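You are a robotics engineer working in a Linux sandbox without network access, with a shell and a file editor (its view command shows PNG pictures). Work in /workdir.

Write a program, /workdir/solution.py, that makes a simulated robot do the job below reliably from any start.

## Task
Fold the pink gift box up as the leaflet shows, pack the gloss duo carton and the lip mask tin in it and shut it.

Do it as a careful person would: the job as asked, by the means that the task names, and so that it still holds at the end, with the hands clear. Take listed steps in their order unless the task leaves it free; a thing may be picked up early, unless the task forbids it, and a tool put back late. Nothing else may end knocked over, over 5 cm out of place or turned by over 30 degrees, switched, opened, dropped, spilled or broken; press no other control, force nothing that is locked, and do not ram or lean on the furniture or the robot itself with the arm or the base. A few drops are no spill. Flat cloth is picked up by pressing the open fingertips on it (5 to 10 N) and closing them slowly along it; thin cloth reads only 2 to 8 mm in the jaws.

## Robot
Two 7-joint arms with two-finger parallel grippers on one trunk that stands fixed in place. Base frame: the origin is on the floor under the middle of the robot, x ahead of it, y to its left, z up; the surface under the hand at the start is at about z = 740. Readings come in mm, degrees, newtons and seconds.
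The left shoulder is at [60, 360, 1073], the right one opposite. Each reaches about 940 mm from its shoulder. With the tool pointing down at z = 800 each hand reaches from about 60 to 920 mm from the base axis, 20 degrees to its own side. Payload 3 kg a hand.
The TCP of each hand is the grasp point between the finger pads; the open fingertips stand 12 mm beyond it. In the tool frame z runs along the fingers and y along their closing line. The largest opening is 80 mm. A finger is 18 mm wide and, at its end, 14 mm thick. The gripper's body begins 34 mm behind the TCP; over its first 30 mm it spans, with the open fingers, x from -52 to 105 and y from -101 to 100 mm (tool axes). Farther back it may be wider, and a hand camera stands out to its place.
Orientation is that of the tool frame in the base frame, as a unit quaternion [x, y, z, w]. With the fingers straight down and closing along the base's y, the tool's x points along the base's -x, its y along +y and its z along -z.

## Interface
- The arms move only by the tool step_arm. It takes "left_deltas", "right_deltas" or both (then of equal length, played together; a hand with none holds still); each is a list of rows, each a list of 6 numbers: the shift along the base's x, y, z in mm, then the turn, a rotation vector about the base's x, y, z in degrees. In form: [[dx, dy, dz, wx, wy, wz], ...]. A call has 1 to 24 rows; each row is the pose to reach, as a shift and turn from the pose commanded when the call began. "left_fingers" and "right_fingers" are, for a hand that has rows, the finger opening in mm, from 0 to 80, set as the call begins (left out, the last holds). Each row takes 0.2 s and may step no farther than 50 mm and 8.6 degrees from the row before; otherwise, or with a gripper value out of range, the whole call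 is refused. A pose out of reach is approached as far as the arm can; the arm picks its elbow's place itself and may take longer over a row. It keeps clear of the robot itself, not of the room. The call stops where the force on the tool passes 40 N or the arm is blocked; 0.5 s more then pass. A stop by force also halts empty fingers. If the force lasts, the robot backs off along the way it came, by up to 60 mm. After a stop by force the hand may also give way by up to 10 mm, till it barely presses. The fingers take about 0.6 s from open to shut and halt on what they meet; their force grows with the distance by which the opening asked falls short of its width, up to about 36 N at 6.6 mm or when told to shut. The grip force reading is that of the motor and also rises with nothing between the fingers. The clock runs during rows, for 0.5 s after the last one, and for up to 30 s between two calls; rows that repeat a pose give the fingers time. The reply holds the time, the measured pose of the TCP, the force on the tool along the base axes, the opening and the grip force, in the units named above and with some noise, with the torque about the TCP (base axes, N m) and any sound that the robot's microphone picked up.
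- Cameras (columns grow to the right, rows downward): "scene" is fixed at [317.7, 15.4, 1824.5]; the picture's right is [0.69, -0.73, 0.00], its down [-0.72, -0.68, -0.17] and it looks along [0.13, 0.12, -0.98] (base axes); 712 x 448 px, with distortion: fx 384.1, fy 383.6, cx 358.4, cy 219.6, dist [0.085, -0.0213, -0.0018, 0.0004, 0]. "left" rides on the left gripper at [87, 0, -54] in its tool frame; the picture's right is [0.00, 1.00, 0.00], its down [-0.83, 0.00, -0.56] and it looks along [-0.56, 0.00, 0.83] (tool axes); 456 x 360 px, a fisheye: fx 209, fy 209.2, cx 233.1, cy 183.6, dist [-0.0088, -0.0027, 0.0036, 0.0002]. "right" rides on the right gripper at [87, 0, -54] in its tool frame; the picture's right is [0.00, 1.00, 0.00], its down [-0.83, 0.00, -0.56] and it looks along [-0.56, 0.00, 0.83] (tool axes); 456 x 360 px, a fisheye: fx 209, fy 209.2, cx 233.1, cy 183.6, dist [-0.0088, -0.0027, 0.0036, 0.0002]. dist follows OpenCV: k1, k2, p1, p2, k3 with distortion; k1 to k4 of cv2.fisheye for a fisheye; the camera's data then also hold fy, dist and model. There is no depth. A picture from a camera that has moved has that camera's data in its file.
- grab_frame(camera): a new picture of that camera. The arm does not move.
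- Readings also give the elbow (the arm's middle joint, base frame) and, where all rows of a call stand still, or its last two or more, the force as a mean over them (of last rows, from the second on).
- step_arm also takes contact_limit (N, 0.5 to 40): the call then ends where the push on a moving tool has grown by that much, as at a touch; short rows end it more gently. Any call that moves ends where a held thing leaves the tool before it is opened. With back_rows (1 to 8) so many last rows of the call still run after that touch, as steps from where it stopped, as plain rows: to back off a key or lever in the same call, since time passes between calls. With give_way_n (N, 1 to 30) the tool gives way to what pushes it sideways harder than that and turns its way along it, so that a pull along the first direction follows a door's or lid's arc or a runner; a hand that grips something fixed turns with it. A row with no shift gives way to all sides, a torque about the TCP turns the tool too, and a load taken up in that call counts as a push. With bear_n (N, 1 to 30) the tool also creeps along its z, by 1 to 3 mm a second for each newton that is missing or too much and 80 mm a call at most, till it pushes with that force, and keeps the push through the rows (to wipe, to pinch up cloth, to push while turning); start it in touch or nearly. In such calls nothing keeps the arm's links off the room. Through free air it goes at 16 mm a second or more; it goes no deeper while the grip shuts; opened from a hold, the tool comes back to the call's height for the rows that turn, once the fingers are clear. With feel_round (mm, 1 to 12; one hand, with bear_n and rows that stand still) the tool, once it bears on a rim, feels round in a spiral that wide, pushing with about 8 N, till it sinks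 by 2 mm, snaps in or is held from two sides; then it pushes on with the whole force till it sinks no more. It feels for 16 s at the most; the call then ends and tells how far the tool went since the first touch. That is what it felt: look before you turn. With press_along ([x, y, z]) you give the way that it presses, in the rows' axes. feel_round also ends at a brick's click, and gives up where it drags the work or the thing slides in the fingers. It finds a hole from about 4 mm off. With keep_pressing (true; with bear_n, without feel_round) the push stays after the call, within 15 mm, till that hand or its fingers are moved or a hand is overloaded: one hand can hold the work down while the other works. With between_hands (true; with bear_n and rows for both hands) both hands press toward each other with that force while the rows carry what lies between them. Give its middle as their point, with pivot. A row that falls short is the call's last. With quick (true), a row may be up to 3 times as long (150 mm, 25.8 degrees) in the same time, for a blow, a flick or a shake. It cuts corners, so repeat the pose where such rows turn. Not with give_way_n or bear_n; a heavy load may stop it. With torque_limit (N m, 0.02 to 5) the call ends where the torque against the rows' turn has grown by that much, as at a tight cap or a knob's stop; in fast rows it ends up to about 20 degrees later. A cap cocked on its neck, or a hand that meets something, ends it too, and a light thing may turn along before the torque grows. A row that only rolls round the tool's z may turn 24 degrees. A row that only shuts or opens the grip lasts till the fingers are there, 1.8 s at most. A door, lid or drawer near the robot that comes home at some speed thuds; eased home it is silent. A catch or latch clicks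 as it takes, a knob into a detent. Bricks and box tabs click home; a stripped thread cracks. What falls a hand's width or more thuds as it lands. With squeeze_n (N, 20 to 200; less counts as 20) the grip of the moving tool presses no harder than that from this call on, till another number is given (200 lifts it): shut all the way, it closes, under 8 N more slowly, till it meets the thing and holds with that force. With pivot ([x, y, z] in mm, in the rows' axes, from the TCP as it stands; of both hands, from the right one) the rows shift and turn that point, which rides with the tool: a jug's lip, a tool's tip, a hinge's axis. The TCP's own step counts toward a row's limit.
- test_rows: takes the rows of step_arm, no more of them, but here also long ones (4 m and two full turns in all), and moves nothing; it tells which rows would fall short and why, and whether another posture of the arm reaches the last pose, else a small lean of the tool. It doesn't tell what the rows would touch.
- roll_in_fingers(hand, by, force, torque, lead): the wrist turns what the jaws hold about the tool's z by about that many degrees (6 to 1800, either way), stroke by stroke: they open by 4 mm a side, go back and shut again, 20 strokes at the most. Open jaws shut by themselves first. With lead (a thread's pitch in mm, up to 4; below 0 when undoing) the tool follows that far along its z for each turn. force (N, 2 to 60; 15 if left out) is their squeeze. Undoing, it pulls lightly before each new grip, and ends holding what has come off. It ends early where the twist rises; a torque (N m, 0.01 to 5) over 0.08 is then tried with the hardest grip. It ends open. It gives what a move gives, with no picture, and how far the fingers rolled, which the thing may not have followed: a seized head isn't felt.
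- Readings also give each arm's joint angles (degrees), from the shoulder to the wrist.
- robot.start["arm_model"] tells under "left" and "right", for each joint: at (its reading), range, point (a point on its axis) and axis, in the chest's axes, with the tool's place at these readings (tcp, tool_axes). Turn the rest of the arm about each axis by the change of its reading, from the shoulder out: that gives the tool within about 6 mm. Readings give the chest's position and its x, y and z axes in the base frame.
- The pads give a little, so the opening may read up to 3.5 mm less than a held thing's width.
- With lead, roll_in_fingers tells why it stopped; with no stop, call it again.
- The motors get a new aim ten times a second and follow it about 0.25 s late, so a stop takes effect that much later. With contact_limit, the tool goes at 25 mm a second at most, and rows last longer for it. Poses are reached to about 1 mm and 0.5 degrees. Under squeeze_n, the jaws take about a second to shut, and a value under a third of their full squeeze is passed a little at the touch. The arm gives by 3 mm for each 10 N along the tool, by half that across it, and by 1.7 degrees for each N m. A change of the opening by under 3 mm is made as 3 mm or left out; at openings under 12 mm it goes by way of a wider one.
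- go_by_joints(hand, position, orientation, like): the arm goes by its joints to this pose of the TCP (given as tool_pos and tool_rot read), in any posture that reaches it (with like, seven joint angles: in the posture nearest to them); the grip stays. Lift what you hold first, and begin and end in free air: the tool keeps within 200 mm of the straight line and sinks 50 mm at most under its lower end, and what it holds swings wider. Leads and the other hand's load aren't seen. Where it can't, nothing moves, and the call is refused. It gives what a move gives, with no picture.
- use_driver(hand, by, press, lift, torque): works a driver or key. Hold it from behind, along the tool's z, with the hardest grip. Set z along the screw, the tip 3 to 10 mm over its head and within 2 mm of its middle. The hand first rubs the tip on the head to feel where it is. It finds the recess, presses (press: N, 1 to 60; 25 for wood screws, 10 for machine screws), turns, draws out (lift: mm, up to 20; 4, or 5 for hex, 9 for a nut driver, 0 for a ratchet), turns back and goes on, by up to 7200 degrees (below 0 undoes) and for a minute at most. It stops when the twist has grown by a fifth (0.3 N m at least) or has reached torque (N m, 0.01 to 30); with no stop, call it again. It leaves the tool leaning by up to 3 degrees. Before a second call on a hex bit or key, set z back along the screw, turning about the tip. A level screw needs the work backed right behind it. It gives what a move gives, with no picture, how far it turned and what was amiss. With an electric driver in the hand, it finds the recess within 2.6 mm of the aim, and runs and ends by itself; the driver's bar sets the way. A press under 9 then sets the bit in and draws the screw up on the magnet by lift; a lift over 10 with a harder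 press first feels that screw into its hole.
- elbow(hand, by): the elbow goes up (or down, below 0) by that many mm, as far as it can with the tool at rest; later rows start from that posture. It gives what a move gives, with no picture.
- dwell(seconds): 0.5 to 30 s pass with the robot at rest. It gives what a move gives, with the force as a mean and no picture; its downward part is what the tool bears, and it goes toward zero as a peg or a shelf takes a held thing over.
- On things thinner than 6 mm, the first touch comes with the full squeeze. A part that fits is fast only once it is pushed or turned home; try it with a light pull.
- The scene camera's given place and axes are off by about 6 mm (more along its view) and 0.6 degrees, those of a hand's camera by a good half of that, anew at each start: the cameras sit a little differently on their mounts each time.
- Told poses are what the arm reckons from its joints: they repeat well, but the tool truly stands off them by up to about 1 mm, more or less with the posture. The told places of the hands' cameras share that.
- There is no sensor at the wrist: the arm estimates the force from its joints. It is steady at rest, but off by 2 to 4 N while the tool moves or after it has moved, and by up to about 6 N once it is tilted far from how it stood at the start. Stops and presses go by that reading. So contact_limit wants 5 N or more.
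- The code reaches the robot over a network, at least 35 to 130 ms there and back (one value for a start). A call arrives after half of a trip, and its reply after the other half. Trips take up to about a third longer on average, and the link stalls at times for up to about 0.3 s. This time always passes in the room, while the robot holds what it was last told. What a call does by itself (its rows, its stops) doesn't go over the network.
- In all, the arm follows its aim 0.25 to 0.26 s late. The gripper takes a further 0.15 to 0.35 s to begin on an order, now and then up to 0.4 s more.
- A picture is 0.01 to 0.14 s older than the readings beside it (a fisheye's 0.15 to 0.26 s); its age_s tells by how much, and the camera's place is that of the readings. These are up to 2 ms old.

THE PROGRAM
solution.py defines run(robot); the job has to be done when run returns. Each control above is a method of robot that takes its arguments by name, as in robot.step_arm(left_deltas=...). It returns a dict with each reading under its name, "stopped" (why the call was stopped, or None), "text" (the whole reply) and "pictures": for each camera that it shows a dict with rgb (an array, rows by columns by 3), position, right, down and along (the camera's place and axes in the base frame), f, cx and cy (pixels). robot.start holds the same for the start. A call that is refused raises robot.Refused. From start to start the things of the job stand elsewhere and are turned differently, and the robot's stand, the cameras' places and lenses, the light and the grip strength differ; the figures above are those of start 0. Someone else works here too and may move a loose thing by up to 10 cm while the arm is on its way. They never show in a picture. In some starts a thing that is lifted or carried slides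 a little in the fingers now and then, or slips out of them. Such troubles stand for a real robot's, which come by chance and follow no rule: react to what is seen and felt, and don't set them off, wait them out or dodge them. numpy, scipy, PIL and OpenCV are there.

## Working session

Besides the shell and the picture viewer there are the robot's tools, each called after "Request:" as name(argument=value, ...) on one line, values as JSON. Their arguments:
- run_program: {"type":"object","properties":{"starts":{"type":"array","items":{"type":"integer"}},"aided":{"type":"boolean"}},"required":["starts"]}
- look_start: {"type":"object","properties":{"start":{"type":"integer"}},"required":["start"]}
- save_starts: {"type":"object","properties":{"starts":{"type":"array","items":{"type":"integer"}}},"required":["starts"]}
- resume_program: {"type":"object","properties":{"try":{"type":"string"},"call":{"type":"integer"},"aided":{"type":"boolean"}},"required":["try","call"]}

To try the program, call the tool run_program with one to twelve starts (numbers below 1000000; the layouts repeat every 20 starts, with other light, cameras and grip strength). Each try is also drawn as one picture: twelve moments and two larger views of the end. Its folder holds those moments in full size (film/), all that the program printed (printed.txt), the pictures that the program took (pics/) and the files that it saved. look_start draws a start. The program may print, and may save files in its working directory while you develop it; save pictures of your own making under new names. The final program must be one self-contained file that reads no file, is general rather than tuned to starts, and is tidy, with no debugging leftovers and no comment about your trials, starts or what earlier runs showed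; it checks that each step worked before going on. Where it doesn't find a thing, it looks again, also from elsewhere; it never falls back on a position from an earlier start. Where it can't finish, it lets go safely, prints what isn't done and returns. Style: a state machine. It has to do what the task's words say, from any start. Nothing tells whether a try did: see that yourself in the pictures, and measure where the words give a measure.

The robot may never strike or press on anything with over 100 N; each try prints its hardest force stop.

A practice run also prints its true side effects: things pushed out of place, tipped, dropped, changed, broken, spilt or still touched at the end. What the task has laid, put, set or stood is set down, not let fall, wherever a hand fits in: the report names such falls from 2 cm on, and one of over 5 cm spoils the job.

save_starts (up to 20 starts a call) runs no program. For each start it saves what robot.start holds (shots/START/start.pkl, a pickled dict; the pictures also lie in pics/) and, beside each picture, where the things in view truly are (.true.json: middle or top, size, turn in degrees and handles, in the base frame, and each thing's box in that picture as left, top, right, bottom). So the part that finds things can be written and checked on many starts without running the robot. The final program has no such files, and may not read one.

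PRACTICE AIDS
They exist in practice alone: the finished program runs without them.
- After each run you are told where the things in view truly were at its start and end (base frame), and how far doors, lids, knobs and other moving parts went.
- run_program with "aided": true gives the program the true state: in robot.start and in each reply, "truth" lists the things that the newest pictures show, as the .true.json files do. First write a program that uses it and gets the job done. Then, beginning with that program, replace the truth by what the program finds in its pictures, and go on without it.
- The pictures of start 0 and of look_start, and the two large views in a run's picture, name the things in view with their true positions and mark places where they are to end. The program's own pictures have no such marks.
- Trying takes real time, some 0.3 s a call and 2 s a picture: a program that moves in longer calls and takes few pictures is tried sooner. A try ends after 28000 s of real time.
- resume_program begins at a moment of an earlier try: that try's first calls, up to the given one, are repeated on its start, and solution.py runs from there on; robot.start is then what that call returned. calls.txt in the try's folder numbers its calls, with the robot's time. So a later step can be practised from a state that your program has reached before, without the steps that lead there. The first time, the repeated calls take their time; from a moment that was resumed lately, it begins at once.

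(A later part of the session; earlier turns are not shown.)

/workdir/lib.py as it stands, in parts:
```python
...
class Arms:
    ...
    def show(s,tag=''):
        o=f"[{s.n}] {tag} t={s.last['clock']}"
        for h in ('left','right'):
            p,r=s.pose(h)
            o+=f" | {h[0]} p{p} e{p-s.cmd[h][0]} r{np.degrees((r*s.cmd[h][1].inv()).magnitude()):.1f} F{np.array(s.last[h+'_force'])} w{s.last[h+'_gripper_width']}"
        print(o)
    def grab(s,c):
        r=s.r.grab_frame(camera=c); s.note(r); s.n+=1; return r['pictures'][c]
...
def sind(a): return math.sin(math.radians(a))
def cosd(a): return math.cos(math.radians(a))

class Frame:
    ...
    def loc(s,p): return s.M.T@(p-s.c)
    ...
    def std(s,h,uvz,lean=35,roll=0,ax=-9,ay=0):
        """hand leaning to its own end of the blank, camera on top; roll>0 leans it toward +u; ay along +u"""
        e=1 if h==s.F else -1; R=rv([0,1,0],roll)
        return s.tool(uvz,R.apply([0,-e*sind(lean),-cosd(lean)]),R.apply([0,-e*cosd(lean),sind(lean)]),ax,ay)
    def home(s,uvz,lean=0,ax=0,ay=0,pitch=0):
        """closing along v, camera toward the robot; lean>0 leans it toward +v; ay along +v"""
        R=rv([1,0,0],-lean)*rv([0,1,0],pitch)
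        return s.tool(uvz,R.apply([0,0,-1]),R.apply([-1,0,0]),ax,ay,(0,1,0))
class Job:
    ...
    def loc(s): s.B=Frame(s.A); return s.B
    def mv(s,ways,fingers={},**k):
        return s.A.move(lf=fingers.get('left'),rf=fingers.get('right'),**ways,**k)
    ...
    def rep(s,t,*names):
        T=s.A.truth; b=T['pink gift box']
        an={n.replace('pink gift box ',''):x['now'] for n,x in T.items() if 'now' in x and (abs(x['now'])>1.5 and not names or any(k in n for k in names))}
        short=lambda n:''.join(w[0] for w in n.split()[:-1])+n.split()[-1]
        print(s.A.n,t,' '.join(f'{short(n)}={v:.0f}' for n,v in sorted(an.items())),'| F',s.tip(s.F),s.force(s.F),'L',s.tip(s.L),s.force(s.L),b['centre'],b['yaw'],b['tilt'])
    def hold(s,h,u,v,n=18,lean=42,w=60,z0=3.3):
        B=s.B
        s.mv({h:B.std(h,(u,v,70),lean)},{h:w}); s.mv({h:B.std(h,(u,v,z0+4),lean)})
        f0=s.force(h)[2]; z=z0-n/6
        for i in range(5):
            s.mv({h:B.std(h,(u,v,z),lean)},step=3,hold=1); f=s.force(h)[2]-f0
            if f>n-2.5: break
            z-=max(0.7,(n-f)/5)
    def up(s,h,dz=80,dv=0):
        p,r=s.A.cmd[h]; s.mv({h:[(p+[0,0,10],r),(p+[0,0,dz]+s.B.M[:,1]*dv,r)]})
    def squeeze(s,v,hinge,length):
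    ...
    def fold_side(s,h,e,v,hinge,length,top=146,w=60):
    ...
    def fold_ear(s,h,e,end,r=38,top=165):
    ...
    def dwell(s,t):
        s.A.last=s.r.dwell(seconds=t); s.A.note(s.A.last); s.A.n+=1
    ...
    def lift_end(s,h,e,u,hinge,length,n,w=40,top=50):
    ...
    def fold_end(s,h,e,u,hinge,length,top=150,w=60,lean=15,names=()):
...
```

Request:
resume_program(try="025_start0", call=97, aided=true)

```text
start 0: the program ran to its end; ended at 222 s after 35 calls; force stops 0; side effects: gift box back is still touched; picture: runs/026_start0/film.png
truly, at the start (base frame, mm): pink gift box middle [541.0, 72.0, 741.0], turned 180.0 degrees; gloss duo carton middle [520.0, 392.0, 749.0], turned 59.0 degrees; pink gift box inside top [541.0, 70.0, 743.0], turned 180.0 degrees; lip mask tin middle [532.0, -317.0, 749.0], turned -88.0 degrees; pink gift box left lid wing middle [645.0, -135.0, 741.0], turned to 0.0 degrees (shut 90.0, open 0.0); pink gift box lid flap middle [541.0, -226.0, 741.0], turned to 0.0 degrees (shut 90.0, open 0.0); pink gift box lid middle [541.0, -132.0, 741.0], turned to 0.0 degrees (shut 90.0, open 0.0); pink gift box left back ear middle [655.0, -32.0, 741.0], turned to 0.0 degrees (shut 90.0, open 0.0); pink gift box back wall middle [541.0, -33.0, 741.0], turned to -0.0 degrees (shut 90.0, open 0.0); pink gift box inner wall middle [541.0, 227.0, 741.0], turned to 0.0 degrees (shut 90.0, open 0.0); pink gift box wall top middle [541.0, 202.0, 741.0], turned to -0.0 degrees (shut 90.0, open 0.0); pink gift box right lid wing middle [437.0, -134.0, 741.0], turned to 0.0 degrees (shut 90.0, open 0.0); pink gift box front wall middle [541.0, 176.0, 741.0], turned to -0.0 degrees (shut 90.0, open 0.0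); pink gift box left front ear middle [655.0, 178.0, 741.0], turned to -0.0 degrees (shut 90.0, open 0.0); pink gift box left side middle [655.0, 72.0, 741.0], turned to 0.0 degrees (shut 90.0, open 0.0); pink gift box right back ear middle [427.0, -32.0, 741.0], turned to 0.0 degrees (shut 90.0, open 0.0)
truly, at the end (base frame, mm): pink gift box middle [549.0, 72.0, 741.0], turned -180.0 degrees; gloss duo carton middle [520.0, 392.0, 749.0], turned 59.0 degrees; pink gift box inside top [549.0, 71.0, 743.0], turned -180.0 degrees; pink gift box back wall middle [549.0, -32.0, 741.0], turned to -0.1 degrees (shut 90.0, open 0.0); pink gift box lid middle [549.0, -131.0, 742.0], turned to 0.8 degrees (shut 90.0, open 0.0); pink gift box left back ear middle [621.0, -6.0, 770.0], turned to 88.8 degrees (shut 90.0, open 0.0); pink gift box right back ear middle [476.0, -6.0, 770.0], turned to 88.8 degrees (shut 90.0, open 0.0); pink gift box inner wall middle [549.0, 196.0, 771.0], turned to 5.5 degrees (shut 90.0, open 0.0); pink gift box left front ear middle [618.0, 152.0, 771.0], turned to 88.2 degrees (shut 90.0, open 0.0); pink gift box right front ear middle [479.0, 151.0, 771.0], turned to 89.2 degrees (shut 90.0, open 0.0); pink gift box front wall middle [549.0, 177.0, 742.0], turned to 1.5 degrees (shut 90.0, open 0.0); pink gift box wall top middle [549.0, 199.0, 746.0], turned to 90.9 degrees (shut 90.0, open 0.0); pink gift box left lid wing middle [653.0, -134.0, 742.0], turned to 0.0 degrees (shut 90.0, open 0.0); pink gift box right lid wing middle [444.0, -134.0, 742.0], turned to 0.0 degrees (shut 90.0, open 0.0); pink gift box left side middle [646.0, 72.0, 763.0], turned to 75.1 degrees (shut 90.0, open 0.0); pink gift box right side middle [451.0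, 72.0, 763.0], turned to 74.7 degrees (shut 90.0, open 0.0)
truly, parts that move: pink gift box left lid wing turns from 90 (shut) to 0 (open) degrees: 0 at the start, 0 to 0 on the way, 0 at the end; pink gift box lid flap turns from 90 (shut) to 0 (open) degrees: 0 at the start, 0 to 0 on the way, 0 at the end; pink gift box lid turns from 90 (shut) to 0 (open) degrees: 0 at the start, 0 to 0.8 on the way, 0.8 at the end; pink gift box left back ear turns from 90 (shut) to 0 (open) degrees: 0 at the start, 0 to 88.9 on the way, 88.8 at the end; pink gift box back wall turns from 90 (shut) to 0 (open) degrees: -0 at the start, -0.1 to 3.8 on the way, -0.1 at the end; pink gift box inner wall turns from 90 (shut) to 0 (open) degrees: 0 at the start, 0 to 17.4 on the way, 5.5 at the end; pink gift box wall top turns from 90 (shut) to 0 (open) degrees: -0 at the start, -0 to 152.6 on the way, 90.9 at the end; pink gift box right lid wing turns from 90 (shut) to 0 (open) degrees: 0 at the start, 0 to 0 on the way, 0 at the end
.3 22.5] [549.0, 72.0, 741.0] 180.0 0
18 z36 bwall=-0 fwall=2 iwall=10 lfear=88 lside=75 rfear=89 rside=75 wtop=131 | F [ 0.9 65.3 41.1] [1.8 1.2 1.9] L [   0.9 -114.4    8.8] [-1.4 -3.3 22.8] [549.0, 72.0, 741.0] 180.0 0
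19 z36 bwall=-0 fwall=1 iwall=10 lfear=88 lside=75 rfear=89 rside=75 wtop=130 | F [ 0.2 64.5 37.4] [1.  1.2 3.1] L [   1.  -114.4    8.8] [-1.  -3.1 22.6] [549.0, 72.0, 741.0] 180.0 0
20 z34 bwall=-0 fwall=-0 iwall=10 lfear=88 lside=75 rfear=89 rside=75 wtop=132 | F [ 0.5 64.3 33.9] [-0.2 -0.4  2.1] L [   1.  -114.4    8.8] [-0.8 -2.8 22.2] [549.0, 72.0, 741.0] 180.0 0
21 z28 bwall=-0 fwall=-0 iwall=11 lfear=88 lside=75 rfear=89 rside=75 wtop=136 | F [ 0.4 62.1 29.7] [-1.9 -4.7  5.6] L [   1.  -114.4    8.8] [-0.7 -2.9 22.1] [549.0, 72.0, 741.0] 180.0 0
22 z22 bwall=-0 fwall=-0 iwall=11 lfear=94 lside=75 rfear=94 rside=75 wtop=147 | F [ 0.3 64.3 22. ] [-0.9  0.2  3.1] L [   1.  -114.4    8.8] [-0.9 -2.9 22.5] [549.0, 72.0, 741.0] 180.0 0
23 z18 bwall=-0 fwall=-0 iwall=11 lfear=96 lside=75 rfear=96 rside=75 wtop=151 | F [ 0.4 64.2 18.5] [-0.6  0.6  3.4] L [   1.  -114.4    8.8] [-0.9 -3.  22.3] [549.0, 72.0, 741.0] 180.0 0
25 w34 33.9 bwall=-0 fwall=-0 iwall=10 lfear=96 lside=75 rfear=96 rside=75 wtop=151 | F [ 0.9 66.9 18.3] [-0.9  0.4  2.6] L [   1.  -114.4    8.8] [-0.8 -3.1 22.3] [549.0, 72.0, 741.0] 180.0 0
26 w28 27.9 bwall=-0 fwall=1 iwall=10 lfear=97 lside=75 rfear=97 rside=75 wtop=151 | F [ 0.9 70.4 18.3] [-0.1  0.5  2.4] L [   1.1 -114.4    8.8] [-0.9 -3.  22.4] [549.0, 72.0, 741.0] 180.0 0
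27 w22 22.0 bwall=-0 fwall=0 iwall=10 lfear=97 lside=75 rfear=96 rside=75 wtop=152 | F [ 0.5 73.5 17.9] [-1.7 -0.4  2. ] L [   1.1 -114.4    8.8] [-0.8 -3.  22.3] [549.0, 72.0, 741.0] -180.0 0
28 w16 16.3 bwall=-0 fwall=0 iwall=10 lfear=97 lside=75 rfear=97 rside=75 wtop=152 | F [ 0.3 76.8 17.8] [-0.6  1.5  1.7] L [   1.1 -114.3    8.8] [-0.7 -3.1 22.3] [549.0, 72.0, 741.0] -180.0 0
29 w10 10.3 bwall=-0 fwall=1 iwall=10 lfear=97 lside=75 rfear=97 rside=75 wtop=153 | F [ 0.7 79.1 17.6] [-1.   0.5  0.8] L [   1.1 -114.3    8.8] [-0.6 -3.  22.2] [549.0, 72.0, 741.0] -180.0 0
30 w4 5.1 bwall=-0 fwall=1 iwall=10 lfear=97 lside=75 rfear=97 rside=75 wtop=152 | F [ 0.6 82.2 17.8] [-0.6  0.6  1.3] L [   1.1 -114.3    8.8] [-0.7 -3.  22.3] [549.0, 72.0, 741.0] -180.0 0
33 end iwall=6 lbear=89 lfear=88 lside=75 rbear=89 rfear=89 rside=75 wtop=91 | F [ 0.5 82.9 97.8] [-0.7  0.3  0.4] L [   1.1 -114.3    8.8] [-0.7 -3.  22.7] [549.0, 72.0, 741.0] -180.0 0
```

```bash
cd /workdir && head -14 runs/026_start0/printed.txt | sed 's/lfear.*wtop/wtop/'
```

```text
5 at bwall=-0 fwall=1 iwall=6 wtop=76 | F [ -0.2 103.9  23.8] [ 0.4 -0.1  1.2] L [   0.7 -114.3    8.8] [-1.5 -2.9 22.6] [548.0, 73.0, 741.0] -180.0 0
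6 push bwall=-0 fwall=2 iwall=6 wtop=87 | F [ 0.3 91.8 24.3] [0.5 7.3 1.2] L [   0.7 -114.3    8.8] [-1.5 -3.2 22.7] [548.0, 73.0, 741.0] -180.0 0
7 a10 bwall=1 fwall=4 iwall=6 wtop=90 | F [ 0.4 91.1 29.6] [0.5 6.8 1.5] L [   0.7 -114.3    8.8] [-1.4 -3.1 22.6] [548.0, 72.0, 743.0] -180.0 1
8 a20 bwall=2 fwall=5 iwall=6 wtop=92 | F [ 0.6 90.1 35.7] [-0.1  8.6  1.6] L [   0.7 -114.3    8.8] [-1.5 -3.3 22.7] [548.0, 72.0, 745.0] -180.0 2
9 a30 bwall=4 fwall=8 iwall=6 wtop=98 | F [ 0.4 88.6 42.2] [ 0.1 10.5  2.2] L [   0.7 -114.3    8.8] [-1.3 -3.3 22.7] [548.0, 72.0, 747.0] -180.0 4
10 a40 bwall=4 fwall=14 iwall=6 wtop=109 | F [ 1.2 85.6 47.2] [-0.9 13.2  2.3] L [   0.8 -114.5    8.8] [-1.4 -3.6 22.5] [548.0, 72.0, 747.0] 180.0 4
11 a50 bwall=-0 fwall=5 iwall=8 wtop=110 | F [-0.1 75.  50.4] [1.2 1.8 1.7] L [   0.8 -114.5    8.8] [-1.6 -3.6 22.7] [549.0, 72.0, 742.0] 180.0 0
12 a60 bwall=-0 fwall=5 iwall=8 wtop=116 | F [-0.  68.  53.3] [0.8 2.5 1.4] L [   0.8 -114.5    8.8] [-1.5 -3.3 22.8] [549.0, 72.0, 741.0] 180.0 0
13 a70 bwall=-0 fwall=5 iwall=9 wtop=123 | F [ 0.3 61.1 53.1] [0.8 2.7 2. ] L [   0.8 -114.5    8.8] [-1.4 -3.3 22.5] [549.0, 72.0, 741.0] 180.0 0
14 a80 bwall=-0 fwall=4 iwall=10 wtop=129 | F [-0.2 52.9 53.6] [0.7 2.4 2.1] L [   0.8 -114.5    8.8] [-1.3 -3.2 22.4] [549.0, 72.0, 741.0] 180.0 0
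15 a90 bwall=-0 fwall=4 iwall=10 wtop=131 | F [ 0.4 48.2 53.8] [-0.4  1.3  2.3] L [   0.8 -114.5    8.8] [-1.2 -3.  22.5] [549.0, 72.0, 741.0] 180.0 0
17 w40 bwall=-0 fwall=3 iwall=10 wtop=131 | F [ 0.7 66.8 44.5] [-0.7  1.1  1.5] L [   1.  -114.5    8.8] [-1.4 -3.3 22.5] [549.0, 72.0, 741.0] 180.0 0
18 z36 bwall=-0 fwall=2 iwall=10 wtop=131 | F [ 0.9 65.3 41.1] [1.8 1.2 1.9] L [   0.9 -114.4    8.8] [-1.4 -3.3 22.8] [549.0, 72.0, 741.0] 180.0 0
19 z36 bwall=-0 fwall=1 iwall=10 wtop=130 | F [ 0.2 64.5 37.4] [1.  1.2 3.1] L [   1.  -114.4    8.8] [-1.  -3.1 22.6] [549.0, 72.0, 741.0] 180.0 0
```

```bash
cd /workdir && cat > solution.py <<'E'
import sys, os
sys.path.insert(0,'/workdir')
from lib import *
def run(robot):
    J=Job(robot); F,L=J.F,J.L
    J.A.grab('scene'); J.A.grab(F); B=J.loc()
    N=('wall','left front ear','left side')
    def G(a,dr,d=0,s=13):
        r=45-d
        return B.home((0,81.5+r*cosd(a)+s*cosd(dr-3),1.5+r*sind(a)+s*sind(dr-3)),90-dr)
    J.mv({F:G(0,83,0,50)},{F:40}); J.mv({F:G(0,83)},step=10); J.mv({},{F:0},hold=5); J.rep('grip',*N); print(J.A.last[F+'_gripper_width'])
    J.mv({F:G(0,83,7)},step=2,hold=1); J.rep('push',*N)
    for a in range(10,100,10):
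        J.mv({F:G(a,min(83+a,125),7-a/15)},step=4,turn=4,hold=1); J.rep(f'a{a}',*N)
    J.dwell(2); J.A.grab(F); J.A.grab('scene')
    J.mv({},{F:80},hold=4); J.rep('open',*N)
    p,r=J.A.cmd[F]; J.mv({F:(p-r.apply([0,0,50]),r)},step=10,hold=3); J.rep('off',*N)
    J.mv({F:B.home((0,80,130),10)}); J.rep('off',*N); J.A.grab(F); J.A.grab(L)
E
```

```text
(no output)
```

Request:
resume_program(try="025_start0", call=97, aided=true)

```text
start 0: the program ran to its end; ended at 208 s after 23 calls; force stops 0; side effects: gift box back is still touched; picture: runs/027_start0/film.png
truly, at the start (base frame, mm): pink gift box middle [541.0, 72.0, 741.0], turned 180.0 degrees; gloss duo carton middle [520.0, 392.0, 749.0], turned 59.0 degrees; pink gift box inside top [541.0, 70.0, 743.0], turned 180.0 degrees; lip mask tin middle [532.0, -317.0, 749.0], turned -88.0 degrees; pink gift box left lid wing middle [645.0, -135.0, 741.0], turned to 0.0 degrees (shut 90.0, open 0.0); pink gift box lid flap middle [541.0, -226.0, 741.0], turned to 0.0 degrees (shut 90.0, open 0.0); pink gift box lid middle [541.0, -132.0, 741.0], turned to 0.0 degrees (shut 90.0, open 0.0); pink gift box left back ear middle [655.0, -32.0, 741.0], turned to 0.0 degrees (shut 90.0, open 0.0); pink gift box back wall middle [541.0, -33.0, 741.0], turned to -0.0 degrees (shut 90.0, open 0.0); pink gift box inner wall middle [541.0, 227.0, 741.0], turned to 0.0 degrees (shut 90.0, open 0.0); pink gift box wall top middle [541.0, 202.0, 741.0], turned to -0.0 degrees (shut 90.0, open 0.0); pink gift box right lid wing middle [437.0, -134.0, 741.0], turned to 0.0 degrees (shut 90.0, open 0.0); pink gift box front wall middle [541.0, 176.0, 741.0], turned to -0.0 degrees (shut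 90.0, open 0.0); pink gift box left front ear middle [655.0, 178.0, 741.0], turned to -0.0 degrees (shut 90.0, open 0.0); pink gift box left side middle [655.0, 72.0, 741.0], turned to 0.0 degrees (shut 90.0, open 0.0); pink gift box right back ear middle [427.0, -32.0, 741.0], turned to 0.0 degrees (shut 90.0, open 0.0)
truly, at the end (base frame, mm): pink gift box middle [549.0, 71.0, 741.0], turned -180.0 degrees; gloss duo carton middle [520.0, 392.0, 749.0], turned 59.0 degrees; pink gift box inside top [549.0, 70.0, 743.0], turned -180.0 degrees; pink gift box back wall middle [549.0, -33.0, 741.0], turned to -0.1 degrees (shut 90.0, open 0.0); pink gift box lid middle [549.0, -132.0, 742.0], turned to 0.8 degrees (shut 90.0, open 0.0); pink gift box inner wall middle [548.0, 173.0, 800.0], turned to 4.1 degrees (shut 90.0, open 0.0); pink gift box left back ear middle [621.0, -7.0, 770.0], turned to 88.9 degrees (shut 90.0, open 0.0); pink gift box right back ear middle [476.0, -7.0, 770.0], turned to 88.9 degrees (shut 90.0, open 0.0); pink gift box wall top middle [548.0, 183.0, 777.0], turned to 64.3 degrees (shut 90.0, open 0.0); pink gift box front wall middle [548.0, 169.0, 758.0], turned to 45.9 degrees (shut 90.0, open 0.0); pink gift box right front ear middle [478.0, 150.0, 771.0], turned to 89.2 degrees (shut 90.0, open 0.0); pink gift box left front ear middle [618.0, 151.0, 771.0], turned to 88.2 degrees (shut 90.0, open 0.0); pink gift box left lid wing middle [653.0, -135.0, 742.0], turned to 0.0 degrees (shut 90.0, open 0.0); pink gift box right lid wing middle [445.0, -135.0, 742.0], turned to 0.0 degrees (shut 90.0, open 0.0); pink gift box left side middle [646.0, 72.0, 763.0], turned to 75.1 degrees (shut 90.0, open 0.0); pink gift box right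 side middle [451.0, 71.0, 763.0], turned to 74.7 degrees (shut 90.0, open 0.0)
truly, parts that move: pink gift box left lid wing turns from 90 (shut) to 0 (open) degrees: 0 at the start, 0 to 0 on the way, 0 at the end; pink gift box lid flap turns from 90 (shut) to 0 (open) degrees: 0 at the start, 0 to 0 on the way, 0 at the end; pink gift box lid turns from 90 (shut) to 0 (open) degrees: 0 at the start, 0 to 0.8 on the way, 0.8 at the end; pink gift box left back ear turns from 90 (shut) to 0 (open) degrees: 0 at the start, 0 to 88.9 on the way, 88.9 at the end; pink gift box back wall turns from 90 (shut) to 0 (open) degrees: -0 at the start, -0.1 to 2.9 on the way, -0.1 at the end; pink gift box inner wall turns from 90 (shut) to 0 (open) degrees: 0 at the start, -1.2 to 5.5 on the way, 4.1 at the end; pink gift box wall top turns from 90 (shut) to 0 (open) degrees: -0 at the start, -0 to 98.5 on the way, 64.3 at the end; pink gift box right lid wing turns from 90 (shut) to 0 (open) degrees: 0 at the start, 0 to 0 on the way, 0 at the end
 | F [ -0.2 128.8  14.3] [-0.7  1.4  1.7] L [   0.7 -114.5    8.7] [-1.1 -2.9 22.5] [548.0, 73.0, 742.0] -180.0 0
2.6
6 push bwall=-0 fwall=1 iwall=0 lfear=88 lside=75 wtop=83 | F [  0.3 127.7  14.2] [ 0.  12.3  2.4] L [   0.7 -114.6    8.7] [-1.8 -3.8 22.9] [548.0, 72.0, 741.0] -180.0 0
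7 a10 bwall=1 fwall=6 iwall=0 lfear=88 lside=75 wtop=88 | F [  0.2 124.9  21. ] [-1.4 11.5  0.2] L [   0.8 -115.     8.8] [-2.2 -4.2 22.6] [548.0, 72.0, 743.0] -180.0 1
8 a20 bwall=2 fwall=8 iwall=1 lfear=88 lside=75 wtop=93 | F [ -0.  122.1  26.9] [-1.1 12.5  1.6] L [   0.8 -115.1    8.8] [-2.1 -4.3 22.6] [548.0, 72.0, 744.0] -180.0 2
9 a30 bwall=3 fwall=12 iwall=1 lfear=88 lside=75 wtop=98 | F [ -0.2 118.8  32.9] [ 0.  13.8  0.8] L [   0.9 -115.3    8.8] [-2.3 -4.8 22.8] [548.0, 71.0, 746.0] -180.0 3
10 a40 bwall=0 fwall=36 iwall=-0 lfear=88 lside=75 wtop=88 | F [  0.2 109.9  38.4] [-0.1  8.5  1.3] L [   0.9 -115.5    8.8] [-2.  -4.7 22.6] [548.0, 71.0, 742.0] -180.0 0
11 a50 bwall=-0 fwall=47 iwall=0 lfear=88 lside=75 wtop=79 | F [  0.2 104.4  43.8] [-1.   6.1  0.5] L [   0.9 -115.5    8.8] [-2.  -4.6 22.3] [548.0, 71.0, 741.0] -180.0 0
12 a60 bwall=0 fwall=55 iwall=0 lfear=88 lside=75 wtop=70 | F [ 0.2 99.  49.5] [0.3 5.7 1.4] L [   0.9 -115.5    8.8] [-2.1 -4.8 22.8] [548.0, 71.0, 742.0] -180.0 0
13 a70 bwall=-0 fwall=66 iwall=0 lfear=88 lside=75 wtop=59 | F [ 0.1 91.1 52.5] [-1.8  4.1  0.3] L [   1.  -115.5    8.8] [-2.1 -4.8 22.8] [548.0, 71.0, 742.0] -180.0 0
14 a80 bwall=0 fwall=75 iwall=-0 lfear=88 lside=75 wtop=51 | F [ 0.  84.8 55.5] [0.2 4.4 0.3] L [   1.  -115.5    8.8] [-2.1 -4.8 22.7] [548.0, 71.0, 742.0] -180.0 0
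15 a90 bwall=-0 fwall=85 iwall=-1 lfear=92 lside=75 wtop=42 | F [ 0. 77. 56.] [-1.8  4.6  0.5] L [   1.  -115.5    8.8] [-2.  -4.7 22.7] [548.0, 71.0, 741.0] -180.0 0
19 open bwall=-0 fwall=46 iwall=4 lfear=88 lside=75 wtop=64 | F [-0.3 74.3 56.5] [-1.1  0.9  0.7] L [   1.  -115.5    8.8] [-1.9 -4.6 22.6] [549.0, 71.0, 741.0] -180.0 0
  # 20 ['left hand out of reach, approached as far as the arm can: row 2 (row 2: the arm would meet the other arm; short by 7.0 mm and 0.0 degrees)']
SHORT left [  0.5  22.9 -33.1]
20 off bwall=-0 fwall=46 iwall=4 lfear=88 lside=75 wtop=64 | F [ 0.5 68.8 64.4] [-2.2  0.4  0.8] L [   1.  -115.4    8.8] [-1.4 -4.5 22. ] [549.0, 71.0, 741.0] -180.0 0
21 off bwall=-0 fwall=46 iwall=4 lfear=88 lside=75 wtop=64 | F [ -0.6  79.8 130.3] [ 0.5 -0.6  0. ] L [   1.1 -115.4    8.8] [-2.5 -6.2 23.1] [549.0, 71.0, 741.0] -180.0 0
```

```bash
cd /workdir && cat > solution.py <<'E'
import sys, os
sys.path.insert(0,'/workdir')
from lib import *
def run(robot):
    J=Job(robot); F,L=J.F,J.L
    J.A.grab('scene'); J.A.grab(F); B=J.loc()
    N=('wall','front ear',' side')
    w=42
    P=lambda v,z,lean=20:B.home((0,v,z),lean,ay=w/2)
    J.mv({F:[P(170,100),P(165,48)]},{F:w},step=20)
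    for v in (140,125,110,98,86):
        J.mv({F:P(v,48)},step=5,hold=1); J.rep(f'v{v}',*N)
    J.A.grab(F)
    for z,lean in ((42,20),(36,20),(36,10),(35,0),(30,0),(25,0),(20,0)):
        J.mv({F:P(85,z,lean)},step=4,turn=4,hold=1); J.rep(f'z{z}',*N)
    J.A.grab(F)
    for w in (34,28,22,16,10,4):
        J.mv({F:P(85,20,0)},{F:w},hold=4); J.rep(f'w{w} {J.A.last[F+"_gripper_width"]}',*N)
    J.A.grab(F)
    J.mv({},{F:40},hold=4); J.up(F); J.rep('end'); J.A.grab(F); J.A.grab(L)
E
```

```text
(no output)
```

Request:
resume_program(try="027_start0", call=120, aided=true)

```text
start 0: the program ran to its end; ended at 240 s after 28 calls; force stops 3, the hardest at 48 N; side effects: gift box is still touched; gift box right back ear is still touched; gift box left back ear is still touched; picture: runs/028_start0/film.png
truly, at the start (base frame, mm): pink gift box middle [541.0, 72.0, 741.0], turned 180.0 degrees; gloss duo carton middle [520.0, 392.0, 749.0], turned 59.0 degrees; pink gift box inside top [541.0, 70.0, 743.0], turned 180.0 degrees; lip mask tin middle [532.0, -317.0, 749.0], turned -88.0 degrees; pink gift box left lid wing middle [645.0, -135.0, 741.0], turned to 0.0 degrees (shut 90.0, open 0.0); pink gift box lid flap middle [541.0, -226.0, 741.0], turned to 0.0 degrees (shut 90.0, open 0.0); pink gift box lid middle [541.0, -132.0, 741.0], turned to 0.0 degrees (shut 90.0, open 0.0); pink gift box left back ear middle [655.0, -32.0, 741.0], turned to 0.0 degrees (shut 90.0, open 0.0); pink gift box back wall middle [541.0, -33.0, 741.0], turned to -0.0 degrees (shut 90.0, open 0.0); pink gift box inner wall middle [541.0, 227.0, 741.0], turned to 0.0 degrees (shut 90.0, open 0.0); pink gift box wall top middle [541.0, 202.0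, 741.0], turned to -0.0 degrees (shut 90.0, open 0.0); pink gift box right lid wing middle [437.0, -134.0, 741.0], turned to 0.0 degrees (shut 90.0, open 0.0); pink gift box front wall middle [541.0, 176.0, 741.0], turned to -0.0 degrees (shut 90.0, open 0.0); pink gift box left front ear middle [655.0, 178.0, 741.0], turned to -0.0 degrees (shut 90.0, open 0.0); pink gift box left side middle [655.0, 72.0, 741.0], turned to 0.0 degrees (shut 90.0, open 0.0); pink gift box right back ear middle [427.0, -32.0, 741.0], turned to 0.0 degrees (shut 90.0, open 0.0)
truly, at the end (base frame, mm): pink gift box middle [547.0, 30.0, 741.0], turned -179.0 degrees; gloss duo carton middle [520.0, 392.0, 749.0], turned 59.0 degrees; pink gift box inside top [547.0, 28.0, 743.0], turned -179.0 degrees; pink gift box back wall middle [549.0, -74.0, 741.0], turned to 0.0 degrees (shut 90.0, open 0.0); pink gift box inner wall middle [545.0, 154.0, 782.0], turned to 0.2 degrees (shut 90.0, open 0.0); pink gift box left back ear middle [620.0, -41.0, 768.0], turned to 104.4 degrees (shut 90.0, open 0.0); pink gift box right back ear middle [477.0, -43.0, 768.0], turned to 105.0 degrees (shut 90.0, open 0.0); pink gift box wall top middle [545.0, 155.0, 756.0], turned to 76.5 degrees (shut 90.0, open 0.0); pink gift box front wall middle [546.0, 133.0, 747.0], turned to 14.6 degrees (shut 90.0, open 0.0); pink gift box left front ear middle [614.0, 112.0, 769.0], turned to 84.4 degrees (shut 90.0, open 0.0); pink gift box right front ear middle [478.0, 109.0, 769.0], turned to 86.6 degrees (shut 90.0, open 0.0); pink gift box lid middle [551.0, -173.0, 742.0], turned to -0.0 degrees (shut 90.0, open 0.0); pink gift box left side middle [643.0, 31.0, 764.0], turned to 79.8 degrees (shut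 90.0, open 0.0); pink gift box right side middle [452.0, 28.0, 764.0], turned to 79.2 degrees (shut 90.0, open 0.0); pink gift box left lid wing middle [655.0, -175.0, 742.0], turned to 0.0 degrees (shut 90.0, open 0.0); pink gift box right lid wing middle [446.0, -178.0, 742.0], turned to 0.1 degrees (shut 90.0, open 0.0)
truly, parts that move: pink gift box left lid wing turns from 90 (shut) to 0 (open) degrees: 0 at the start, 0 to 0 on the way, 0 at the end; pink gift box lid flap turns from 90 (shut) to 0 (open) degrees: 0 at the start, 0 to 0 on the way, 0 at the end; pink gift box lid turns from 90 (shut) to 0 (open) degrees: 0 at the start, 0 to 0.8 on the way, -0 at the end; pink gift box left back ear turns from 90 (shut) to 0 (open) degrees: 0 at the start, 0 to 104.4 on the way, 104.4 at the end; pink gift box back wall turns from 90 (shut) to 0 (open) degrees: -0 at the start, -0.1 to 2.9 on the way, 0 at the end; pink gift box inner wall turns from 90 (shut) to 0 (open) degrees: 0 at the start, -1.3 to 5.5 on the way, 0.2 at the end; pink gift box wall top turns from 90 (shut) to 0 (open) degrees: -0 at the start, -0 to 111.8 on the way, 76.5 at the end; pink gift box right lid wing turns from 90 (shut) to 0 (open) degrees: 0 at the start, 0 to 0.1 on the way, 0.1 at the end
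ear=97 rside=88 wtop=111 | F [ 1.9 66.7 42.6] [-7.   8.9 33.7] L [   1.  -114.     9.1] [ 3.2 -0.3  3.4] [549.0, 66.0, 741.0] -180.0 0
  # 15 ['stopped in row 2 (left hand): the force on the tool passed its limit at 48 N (the readings are from after the stop); the commanded pose is now the measured one']
STOP stopped in row 2 (left hand): the force on the tool passed its limit at 48 N (the readings are from after the stop); the commanded pose is now the measured one
15 z25 bwall=-0 fwall=52 iwall=1 lfear=90 lside=84 rfear=92 rside=84 wtop=104 | F [ 3.4 67.5 43.9] [-0.6  3.4  8.9] L [   1.  -114.6    9. ] [2.  0.9 1.9] [550.0, 65.0, 741.0] -180.0 0
  # 16 ['stopped in row 6 (left hand): the force on the tool passed its limit at 43 N (the readings are from after the stop); the commanded pose is now the measured one']
STOP stopped in row 6 (left hand): the force on the tool passed its limit at 43 N (the readings are from after the stop); the commanded pose is now the measured one
16 z20 bwall=-0 fwall=47 iwall=2 lfear=88 lside=86 rfear=90 rside=85 wtop=107 | F [ 4.3 67.5 42.4] [-0.9  3.5  6.9] L [   1.3 -114.4    9. ] [ 1.7 -0.8  0.7] [550.0, 63.0, 741.0] -180.0 0
18 w34 33.9 bwall=0 fwall=2 iwall=4 lfear=84 lside=82 rfear=87 rside=80 wtop=111 | F [-0.6 68.  19.2] [-1.   2.4  2.7] L [   1.4 -114.9    9. ] [ 1.8 -1.2  1.1] [548.0, 35.0, 741.0] -179.0 0
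19 w28 28.2 bwall=0 fwall=2 iwall=4 lfear=84 lside=82 rfear=87 rside=80 wtop=112 | F [-0.4 70.6 18.7] [-1.   1.9  3. ] L [   1.5 -115.     9. ] [ 2.2 -1.   1.2] [548.0, 35.0, 741.0] -179.0 0
20 w22 22.4 bwall=0 fwall=2 iwall=4 lfear=84 lside=82 rfear=87 rside=80 wtop=109 | F [-0.3 74.2 19. ] [0.  2.3 3.3] L [   1.5 -115.1    9. ] [ 2.3 -1.4  1.2] [548.0, 35.0, 741.0] -179.0 0
21 w16 16.7 bwall=0 fwall=2 iwall=4 lfear=84 lside=82 rfear=87 rside=80 wtop=109 | F [-0.3 77.3 18.6] [1.  2.2 2.6] L [   1.4 -115.1    8.9] [ 2.2 -1.6  1.4] [548.0, 35.0, 741.0] -179.0 0
22 w10 9.9 bwall=0 fwall=2 iwall=1 lfear=84 lside=81 rfear=87 rside=80 wtop=108 | F [-0.4 80.7 18.6] [0.4 2.3 3.3] L [   1.4 -115.1    9. ] [ 1.7 -1.7  1.6] [548.0, 35.0, 741.0] -179.0 0
23 w4 4.4 bwall=0 fwall=6 iwall=0 lfear=84 lside=80 rfear=87 rside=79 wtop=89 | F [-0.5 83.  19. ] [0.2 2.3 2.4] L [   1.4 -114.9    8.9] [ 1.9 -1.   1. ] [548.0, 30.0, 741.0] -179.0 0
26 end fwall=15 lbear=104 lfear=84 lside=80 rbear=105 rfear=87 rside=79 wtop=76 | F [-0.4 82.5 98.8] [-0.4  0.   0.8] L [   1.1 -114.8    9. ] [ 2.7 -1.2  2. ] [547.0, 30.0, 741.0] -179.0 0
```

```bash
cd /workdir && cat > pr.sh <<'E'
#!/bin/bash
# print the last run's log without the holder columns
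d=$(ls -d runs/* | tail -1); echo $d; sed -E 's/ L \[[^]]*\] \[[^]]*\]//' $d/printed.txt | sed -n "${1:-1},${2:-200}p"
E
chmod +x pr.sh; ./pr.sh 1 12
```

```text
runs/028_start0
4 v140 bwall=-0 fwall=51 iwall=4 lfear=88 lside=75 rfear=89 rside=75 wtop=76 | F [ -0.1 120.1  54.5] [0.5 1.1 0.7] [549.0, 71.0, 741.0] -180.0 0
5 v125 bwall=-0 fwall=58 iwall=5 lfear=88 lside=75 rfear=89 rside=75 wtop=81 | F [  0.  105.5  55.1] [0.2 0.4 1.4] [549.0, 71.0, 741.0] -180.0 0
6 v110 bwall=-0 fwall=64 iwall=5 lfear=93 lside=75 rfear=93 rside=75 wtop=83 | F [ 0.5 90.7 54.8] [0.8 1.  2. ] [549.0, 71.0, 741.0] -180.0 0
7 v98 bwall=-0 fwall=70 iwall=5 lfear=100 lside=76 rfear=100 rside=76 wtop=83 | F [-0.1 78.5 55.1] [0.9 1.1 0.7] [549.0, 72.0, 741.0] -180.0 0
8 v86 bwall=-0 fwall=77 iwall=4 lfear=107 lside=76 rfear=108 rside=76 wtop=81 | F [ 0.3 67.  56. ] [-0.6  3.1  3.9] [549.0, 72.0, 741.0] -180.0 0
10 z42 bwall=-0 fwall=77 iwall=3 lfear=107 lside=77 rfear=108 rside=76 wtop=81 | F [ 0.3 66.8 55.7] [-4.9  4.7 16. ] [549.0, 72.0, 741.0] -180.0 0
SHORT left [ 0.4  2.8 11.8]
11 z36 bwall=-0 fwall=76 iwall=1 lfear=106 lside=77 rfear=107 rside=77 wtop=85 | F [ 0.4 68.3 55. ] [-9.4  7.  29.7] [549.0, 72.0, 741.0] -180.0 0
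  # 12 ['stopped in row 3 (left hand): the force on the tool passed its limit at 44 N (the readings are from after the stop); the commanded pose is now the measured one']
STOP stopped in row 3 (left hand): the force on the tool passed its limit at 44 N (the readings are from after the stop); the commanded pose is now the measured one
12 z36 bwall=-0 fwall=59 iwall=5 lfear=93 lside=80 rfear=94 rside=80 wtop=94 | F [ 1.5 66.7 53.8] [0.4 1.2 3.4] [549.0, 66.0, 741.0] -180.0 0
13 z35 bwall=-0 fwall=54 iwall=2 lfear=96 lside=88 rfear=98 rside=88 wtop=109 | F [ 1.4 66.7 43.3] [-2.9  7.3 22.6] [549.0, 66.0, 741.0] -180.0 0
```

```bash
cd /workdir && sed -E 's/ L \[[^]]*\] \[[^]]*\]//' runs/023_start0/printed.txt | head -32 | cut -c1-170; sed -n 1,20p runs/023_start0/solution.py
```

```text
4 push  | F [95.3  3.8  7.4] [13.6  0.3  1.5] [541.0, 72.0, 741.0] -180.0 0
6 arc lside=51 rside=44 | F [81.2  5.7 38.6] [12.5  1.1  9.1] [543.0, 74.0, 741.0] -180.0 0
7 off lside=21 rside=17 | F [107.   32.   74.7] [0.4 1.2 1. ] [546.0, 74.0, 741.0] -180.0 0
15 hold lside=21 rside=17 | F [ -0.  106.8   8.8] [-3.9  0.4 20. ] [546.0, 74.0, 741.0] -180.0 0
18 90 lside=21 rside=81 | F [  1.7 106.9   8.9] [ 0.3 -0.5 18.9] [548.0, 74.0, 742.0] -179.0 0
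20 top lside=21 rbear=-4 rfear=-4 rside=137 | F [  1.8 106.9   8.9] [ 0.5 -0.7 18.9] [548.0, 74.0, 741.0] -179.0 0
21 off lside=21 rside=79 | F [  1.8 106.9   8.9] [ 0.4 -0.4 18.9] [548.0, 74.0, 741.0] -179.0 0
24 90 lside=89 rside=79 | F [  1.4 106.6   8.8] [-0.8 -0.7 19.5] [547.0, 73.0, 742.0] -180.0 1
26 top lbear=-6 lfear=-6 lside=138 rside=79 | F [  1.2 106.6   8.8] [-0.9 -0.5 19.5] [547.0, 73.0, 741.0] -180.0 0
27 off lside=80 rside=79 | F [  1.2 106.6   8.8] [-0.6 -0.6 19.2] [547.0, 73.0, 741.0] -180.0 0
30 sides lside=80 rside=79 | F [  0.1 106.9  82.6] [ 0.4 -0.7  2.3] [546.0, 74.0, 742.0] -180.0 0
36 hold lside=80 rside=79 | F [ -0.1 106.9  82.8] [-0.2  0.5  2.5] [547.0, 74.0, 741.0] -180.0 0
39 ear90 lside=80 rfear=82 rside=91 | F [-52.1  94.3  29.8] [-0.7  1.5  1.3] [547.0, 74.0, 741.0] -180.0 0
41 top lside=80 rfear=154 rside=75 | F [-65.   45.6  30.2] [1.1 0.7 2.1] [547.0, 74.0, 741.0] -180.0 0
42 off lside=80 rfear=89 rside=74 | F [-59.7 107.   90.2] [1. 0. 1.] [547.0, 74.0, 741.0] -180.0 0
45 ear90 lfear=82 lside=90 rfear=89 rside=74 | F [52.3 94.  30.6] [1.5 0.2 1.9] [547.0, 74.0, 741.0] -180.0 0
47 top lfear=153 lside=76 rfear=89 rside=74 | F [64.2 46.  30.1] [1.2 0.5 0.8] [547.0, 74.0, 741.0] -180.0 0
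48 off lfear=88 lside=75 rfear=89 rside=74 | F [ 59.2 105.7  89.9] [0.8 0.3 1.3] [547.0, 74.0, 741.0] -180.0 0
56 hold lfear=88 lside=75 rfear=89 rside=74 | F [  0.2 113.    8.6] [-3.6 -0.2 20.2] [547.0, 74.0, 741.0] -180.0 0
59 ear90 lfear=88 lside=75 rbear=82 rfear=89 rside=90 | F [  0.3 113.    8.6] [-3.2 -0.3 20.1] [547.0, 74.0, 742.0] -180.0 0
61 top lfear=88 lside=75 rbear=154 rfear=89 rside=76 | F [  0.4 113.1   8.6] [-3.  -0.3 19.9] [547.0, 74.0, 742.0] -180.0 0
62 off lfear=88 lside=75 rbear=89 rfear=89 rside=75 | F [  0.4 113.1   8.6] [-2.8  0.  20.1] [547.0, 74.0, 742.0] -180.0 0
65 ear90 lbear=82 lfear=88 lside=91 rbear=89 rfear=89 rside=75 | F [  0.5 113.1   8.6] [-2.7 -0.3 19.9] [547.0, 74.0, 742.0] -180.0 0
67 top lbear=154 lfear=88 lside=76 rbear=89 rfear=89 rside=75 | F [  0.6 113.1   8.6] [-2.3 -0.4 19.7] [547.0, 74.0, 742.0] -180.0 0
68 off lbear=89 lfear=88 lside=75 rbear=89 rfear=89 rside=75 | F [  0.6 113.1   8.6] [-1.5 -0.6 18.7] [547.0, 74.0, 742.0] -180.0 0
72 ears lbear=89 lfear=88 lside=75 rbear=89 rfear=89 rside=75 | F [ -0.1 112.9  82.5] [ 0.9 -0.5  1.8] [547.0, 74.0, 742.0] -180.0 0
73 turned lbear=89 lfear=88 lside=75 rbear=89 rfear=89 rside=75 | F [  0.4 199.4 100.3] [-0.7 -0.5  1.4] [547.0, 74.0, 742.0] -180.0 0
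79 hold lbear=89 lfear=88 lside=75 rbear=89 rfear=89 rside=75 | F [ -0.1 199.3 100.5] [-0.8  0.   1.3] [548.0, 74.0, 741.0] -180.0 0
82 at lbear=89 lfear=88 lside=75 rbear=89 rfear=89 rside=75 | F [ -0.3 163.    3. ] [-4.7  1.4  7.7] [549.0, 75.0, 741.0] -180.0 0
83 push lbear=89 lfear=88 lside=75 rbear=89 rfear=89 rside=75 | F [  0.2 156.1   3.1] [-0.8 10.7  6.1] [549.0, 75.0, 741.0] -180.0 0
84 up lbear=89 lfear=88 lside=75 rbear=89 rfear=89 rside=75 | F [  0.2 155.4   3.3] [ 0.4 11.6  0.7] [549.0, 74.0, 741.0] -180.0 0
85 arc iwall=20 lbear=89 lfear=88 lside=75 rbear=89 rfear=89 rside=75 wtop=39 | F [  0.6 134.2  48.5] [-1.5  8.2  7.4] [549.0, 74.0, 741.0] -180.0 0
import sys, os
sys.path.insert(0,'/workdir')
from lib import *
def run(robot):
    J=Job(robot); F,L=J.F,J.L
    J.squeeze(0,91,46); J.A.grab('scene'); J.loc()
    J.mv({L:J.B.std(L,(0,-80,100))})
    J.hold(F,0,114); J.rep('hold')
    J.fold_side(L,-1,10,91,46); J.fold_side(L,1,10,91,46)
    J.mv({L:J.B.std(L,(0,-114,90))}); J.up(F); J.A.grab('scene'); J.loc(); J.rep('sides')
    J.hold(L,0,-114); J.rep('hold')
    J.fold_ear(F,-1,1); J.fold_ear(F,1,1)
    J.up(L); J.A.grab('scene'); J.loc()
    J.hold(F,0,120); J.rep('hold')
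    J.fold_ear(L,-1,-1); J.fold_ear(L,1,-1)
    J.up(F); J.A.grab('scene'); J.A.grab(F); J.A.grab(L); J.rep('ears')
    B=J.loc()
    J.mv({F:B.home((0,200,100),10),L:B.home((0,-70,100),-12)},{L:0}); J.rep('turned')
    J.press(L,lambda z:B.home((0,-60,z),-12,ay=-14),24); J.rep('hold')
    J.lift_end(F,1,0,130,48,14,top=55)
```

```bash
cd /workdir && grep -hE "side=1[3-9][0-9]|side': 1[3-9][0-9]" runs/0*/printed.txt | cut -c1-200 | head -20; grep -l -E "side=1[4-9][0-9]|side': 1[4-9][0-9]" runs/0*/printed.txt
```

```text
19 top lside=21 rbear=-4 rfear=-5 rside=139 | F [  1.8 106.9   8.9] [ 0.8 -0.7 18.8] L [-35.4  18.   36.3] [-4.2 -1.5  8.3] [548.0, 74.0, 741.0] -179.0 0
24 top lbear=-4 lfear=-4 lside=139 rside=72 | F [  1.3 106.6   8.8] [-0.9 -0.8 19.4] L [37.1 16.2 37.7] [ 7.7 -0.5  4.6] [547.0, 73.0, 741.0] -180.0 0
8 top145 t0.5 fwall=-0 rfear=-7 rside=140 | F [  1.7 107.1   8.7] [ 1.5 -0.4 18.5] L [-35.8  17.2  36.6] [-3.9  1.2  3.8] [549.0, 74.0, 741.0] -179.0 0
10 top145 t3 fwall=-0 rfear=-9 rside=141 | F [  1.8 107.1   8.7] [ 1.6 -0.4 18.5] L [-35.6  16.6  35.8] [-4.2 -3.2  3.9] [549.0, 74.0, 741.0] -179.0 0
12 top145 t20 fwall=-0 rfear=-9 rside=140 | F [  1.9 107.1   8.7] [ 2.  -0.3 18.6] L [-35.3  16.2  35.9] [-0.7  0.1  5.2] [549.0, 74.0, 741.0] -179.0 0
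14 top155 t3 fwall=-0 rfear=-23 rside=147 | F [  1.9 107.1   8.7] [ 2.3 -0.4 18.2] L [-32.8  16.7  32.7] [-4.7 -0.9 10.4] [549.0, 74.0, 741.0] -179.0 0
16 top165 t3 fwall=-0 rfear=-36 rside=151 | F [  1.9 107.2   8.7] [ 2.7 -0.4 18. ] L [-31.7  16.4  30. ] [-5.1  0.1 17.5] [550.0, 74.0, 741.0] -179.0 0
18 top175 t3 fwall=-0 rfear=-65 rside=160 | F [  1.9 107.2   8.7] [ 2.6 -0.3 18. ] L [-30.1  16.7  25.1] [-1.3  1.5 21.7] [550.0, 74.0, 741.0] -179.0 0
19    off rside=160 | F [  2.1 107.8   9. ] [ 0.4 -0.6  6. ] L [-32.2  15.6  24.3] [-1.2 -2.4  8.6] [550.0, 74.0, 741.0] -179.0 0
20 top185 t3 fwall=-0 rfear=-42 rside=150 | F [  3.3 108.8   9. ] [0.3 1.3 6. ] L [-32.   16.6  28.1] [-1.6 -1.6  5.1] [555.0, 75.0, 741.0] -179.0 0
22 top185 t20 fwall=-0 rfear=-79 rside=162 | F [  3.1 108.    9. ] [ 1.4 -0.3  5.4] L [-28.6  19.   22. ] [ 0.9  1.4 28. ] [556.0, 74.0, 741.0] -178.0 0
23    off rside=158 | F [  2.9 108.2   8.8] [-0.4 -0.2  6.3] L [-32.1  17.3  23.1] [-1.7 -1.9  6.2] [556.0, 74.0, 741.0] -178.0 0
23    off rside=158 | F [  3.7 108.4   9. ] [ 0.9 -0.1  6.3] L [-30.9  17.3  23.2] [-2.6 -1.   5.3] [557.0, 74.0, 741.0] -178.0 0
20 top lside=21 rbear=-4 rfear=-4 rside=137 | F [  1.8 106.9   8.9] [ 0.5 -0.7 18.9] L [-35.9  18.1  37.3] [-0.6  0.5  5.7] [548.0, 74.0, 741.0] -179.0 0
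26 top lbear=-6 lfear=-6 lside=138 rside=79 | F [  1.2 106.6   8.8] [-0.9 -0.5 19.5] L [37.4 16.2 37.7] [6.6 0.1 4.4] [547.0, 73.0, 741.0] -180.0 0
runs/022_start0/printed.txt
```

```bash
cd /workdir && sed -E 's/\| F.*//' runs/022_start0/printed.txt | head -24 | cut -c1-120
```

```text
2 top120 t0.5 fwall=-0 rfear=0 rside=118 
3    off rside=62 
4 top120 t3 fwall=0 rfear=0 rside=120 
5    off rside=69 
6 top120 t20 fwall=-0 rfear=0 rside=120 
7    off rside=71 
8 top145 t0.5 fwall=-0 rfear=-7 rside=140 
9    off rside=78 
10 top145 t3 fwall=-0 rfear=-9 rside=141 
11    off rside=82 
12 top145 t20 fwall=-0 rfear=-9 rside=140 
13    off rside=84 
14 top155 t3 fwall=-0 rfear=-23 rside=147 
15    off rside=86 
16 top165 t3 fwall=-0 rfear=-36 rside=151 
17    off rside=89 
SHORT right [-5.2 -1.1 12.6]
18 top175 t3 fwall=-0 rfear=-65 rside=160 
  # 19 ['stopped in row 3 (right hand): the force on the tool passed its limit at 44 N (the readings are from after the 
STOP stopped in row 3 (right hand): the force on the tool passed its limit at 44 N (the readings are from after the stop
19    off rside=160 
  # 20 ['stopped in row 14 (right hand): the force on the tool passed its limit at 45 N (the readings are from after the
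STOP stopped in row 14 (right hand): the force on the tool passed its limit at 45 N (the readings are from after the sto
20 top185 t3 fwall=-0 rfear=-42 rside=150 
```

```bash
cd /workdir && cat >> lib.py <<'E'
    def nudge(s,h,e,v):
        B=s.B; P=lambda u,z:B.std(h,(e*(u+14),v,z),30,ax=0)
        s.mv({h:[P(110,75),P(110,32)]}); s.mv({h:[P(91,32)]},step=6,hold=1); s.mv({h:[P(105,32),P(105,75)]},step=15); s.rep('nudged',' side')
    def carry(s,N):
        B=s.B; F=s.F
        def G(a,dr,d=0,k=13):
            r=45-d
            return B.home((0,81.5+r*cosd(a)+k*cosd(dr-3),1.5+r*sind(a)+k*sind(dr-3)),90-dr)
        s.mv({F:G(0,83,0,50)},{F:40}); s.mv({F:G(0,83)},step=10); s.mv({},{F:0},hold=5); s.rep('grip',*N); print(s.A.last[F+'_gripper_width'])
        s.mv({F:G(0,83,7)},step=2,hold=1)
        s.mv({F:[G(a,min(83+a,118),7-a/15) for a in range(10,100,10)]},step=4,turn=4); s.dwell(2); s.rep('carried',*N)
        s.mv({},{F:80},hold=4)
        s.mv({F:[B.home((0,90,75),-15),B.home((0,110,110),0)]},step=15); s.rep('off',*N)
E
cat > solution.py <<'E'
import sys, os
sys.path.insert(0,'/workdir')
from lib import *
def run(robot):
    J=Job(robot); F,L=J.F,J.L
    N=('wall','front ear',' side')
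    J.squeeze(0,91,46); J.A.grab('scene'); J.loc()
    J.mv({L:J.B.std(L,(0,-80,100))})
    J.hold(F,0,114); J.rep('hold')
    J.fold_side(L,-1,10,91,46,top=157); J.fold_side(L,1,10,91,46,top=157)
    J.A.grab('scene'); J.loc()
    J.fold_ear(L,1,-1,top=155); J.fold_ear(L,-1,-1,top=155)
    J.mv({L:J.B.std(L,(0,-122,90))}); J.up(F); J.A.grab('scene'); J.loc(); J.rep('sides')
    J.hold(L,0,-122,n=24); J.rep('hold')
    J.fold_ear(F,-1,1,top=155); J.nudge(F,-1,50); J.fold_ear(F,1,1,top=155); J.nudge(F,1,50)
    J.A.grab('scene'); J.A.grab(F); J.rep('ears')
    B=J.loc()
    J.mv({F:B.home((0,200,100),10)})
    J.lift_end(F,1,0,130,48,14,top=55)
    J.fold_end(F,1,0,129,50,top=150,names=N)
    J.A.grab('scene'); J.loc()
    J.carry(N); J.A.grab(F)
    B=J.loc()
    w=50
    P=lambda v,z,lean=35:B.home((0,v,z),lean,ay=w/2)
    J.mv({F:[P(175,90),P(170,32)]},{F:w},step=20)
    for v in (125,110,98,90,84):
        J.mv({F:P(v,32)},step=5,hold=1); J.rep(f'v{v}',*N)
    J.A.grab(F)
E
```

```text
(no output)
```

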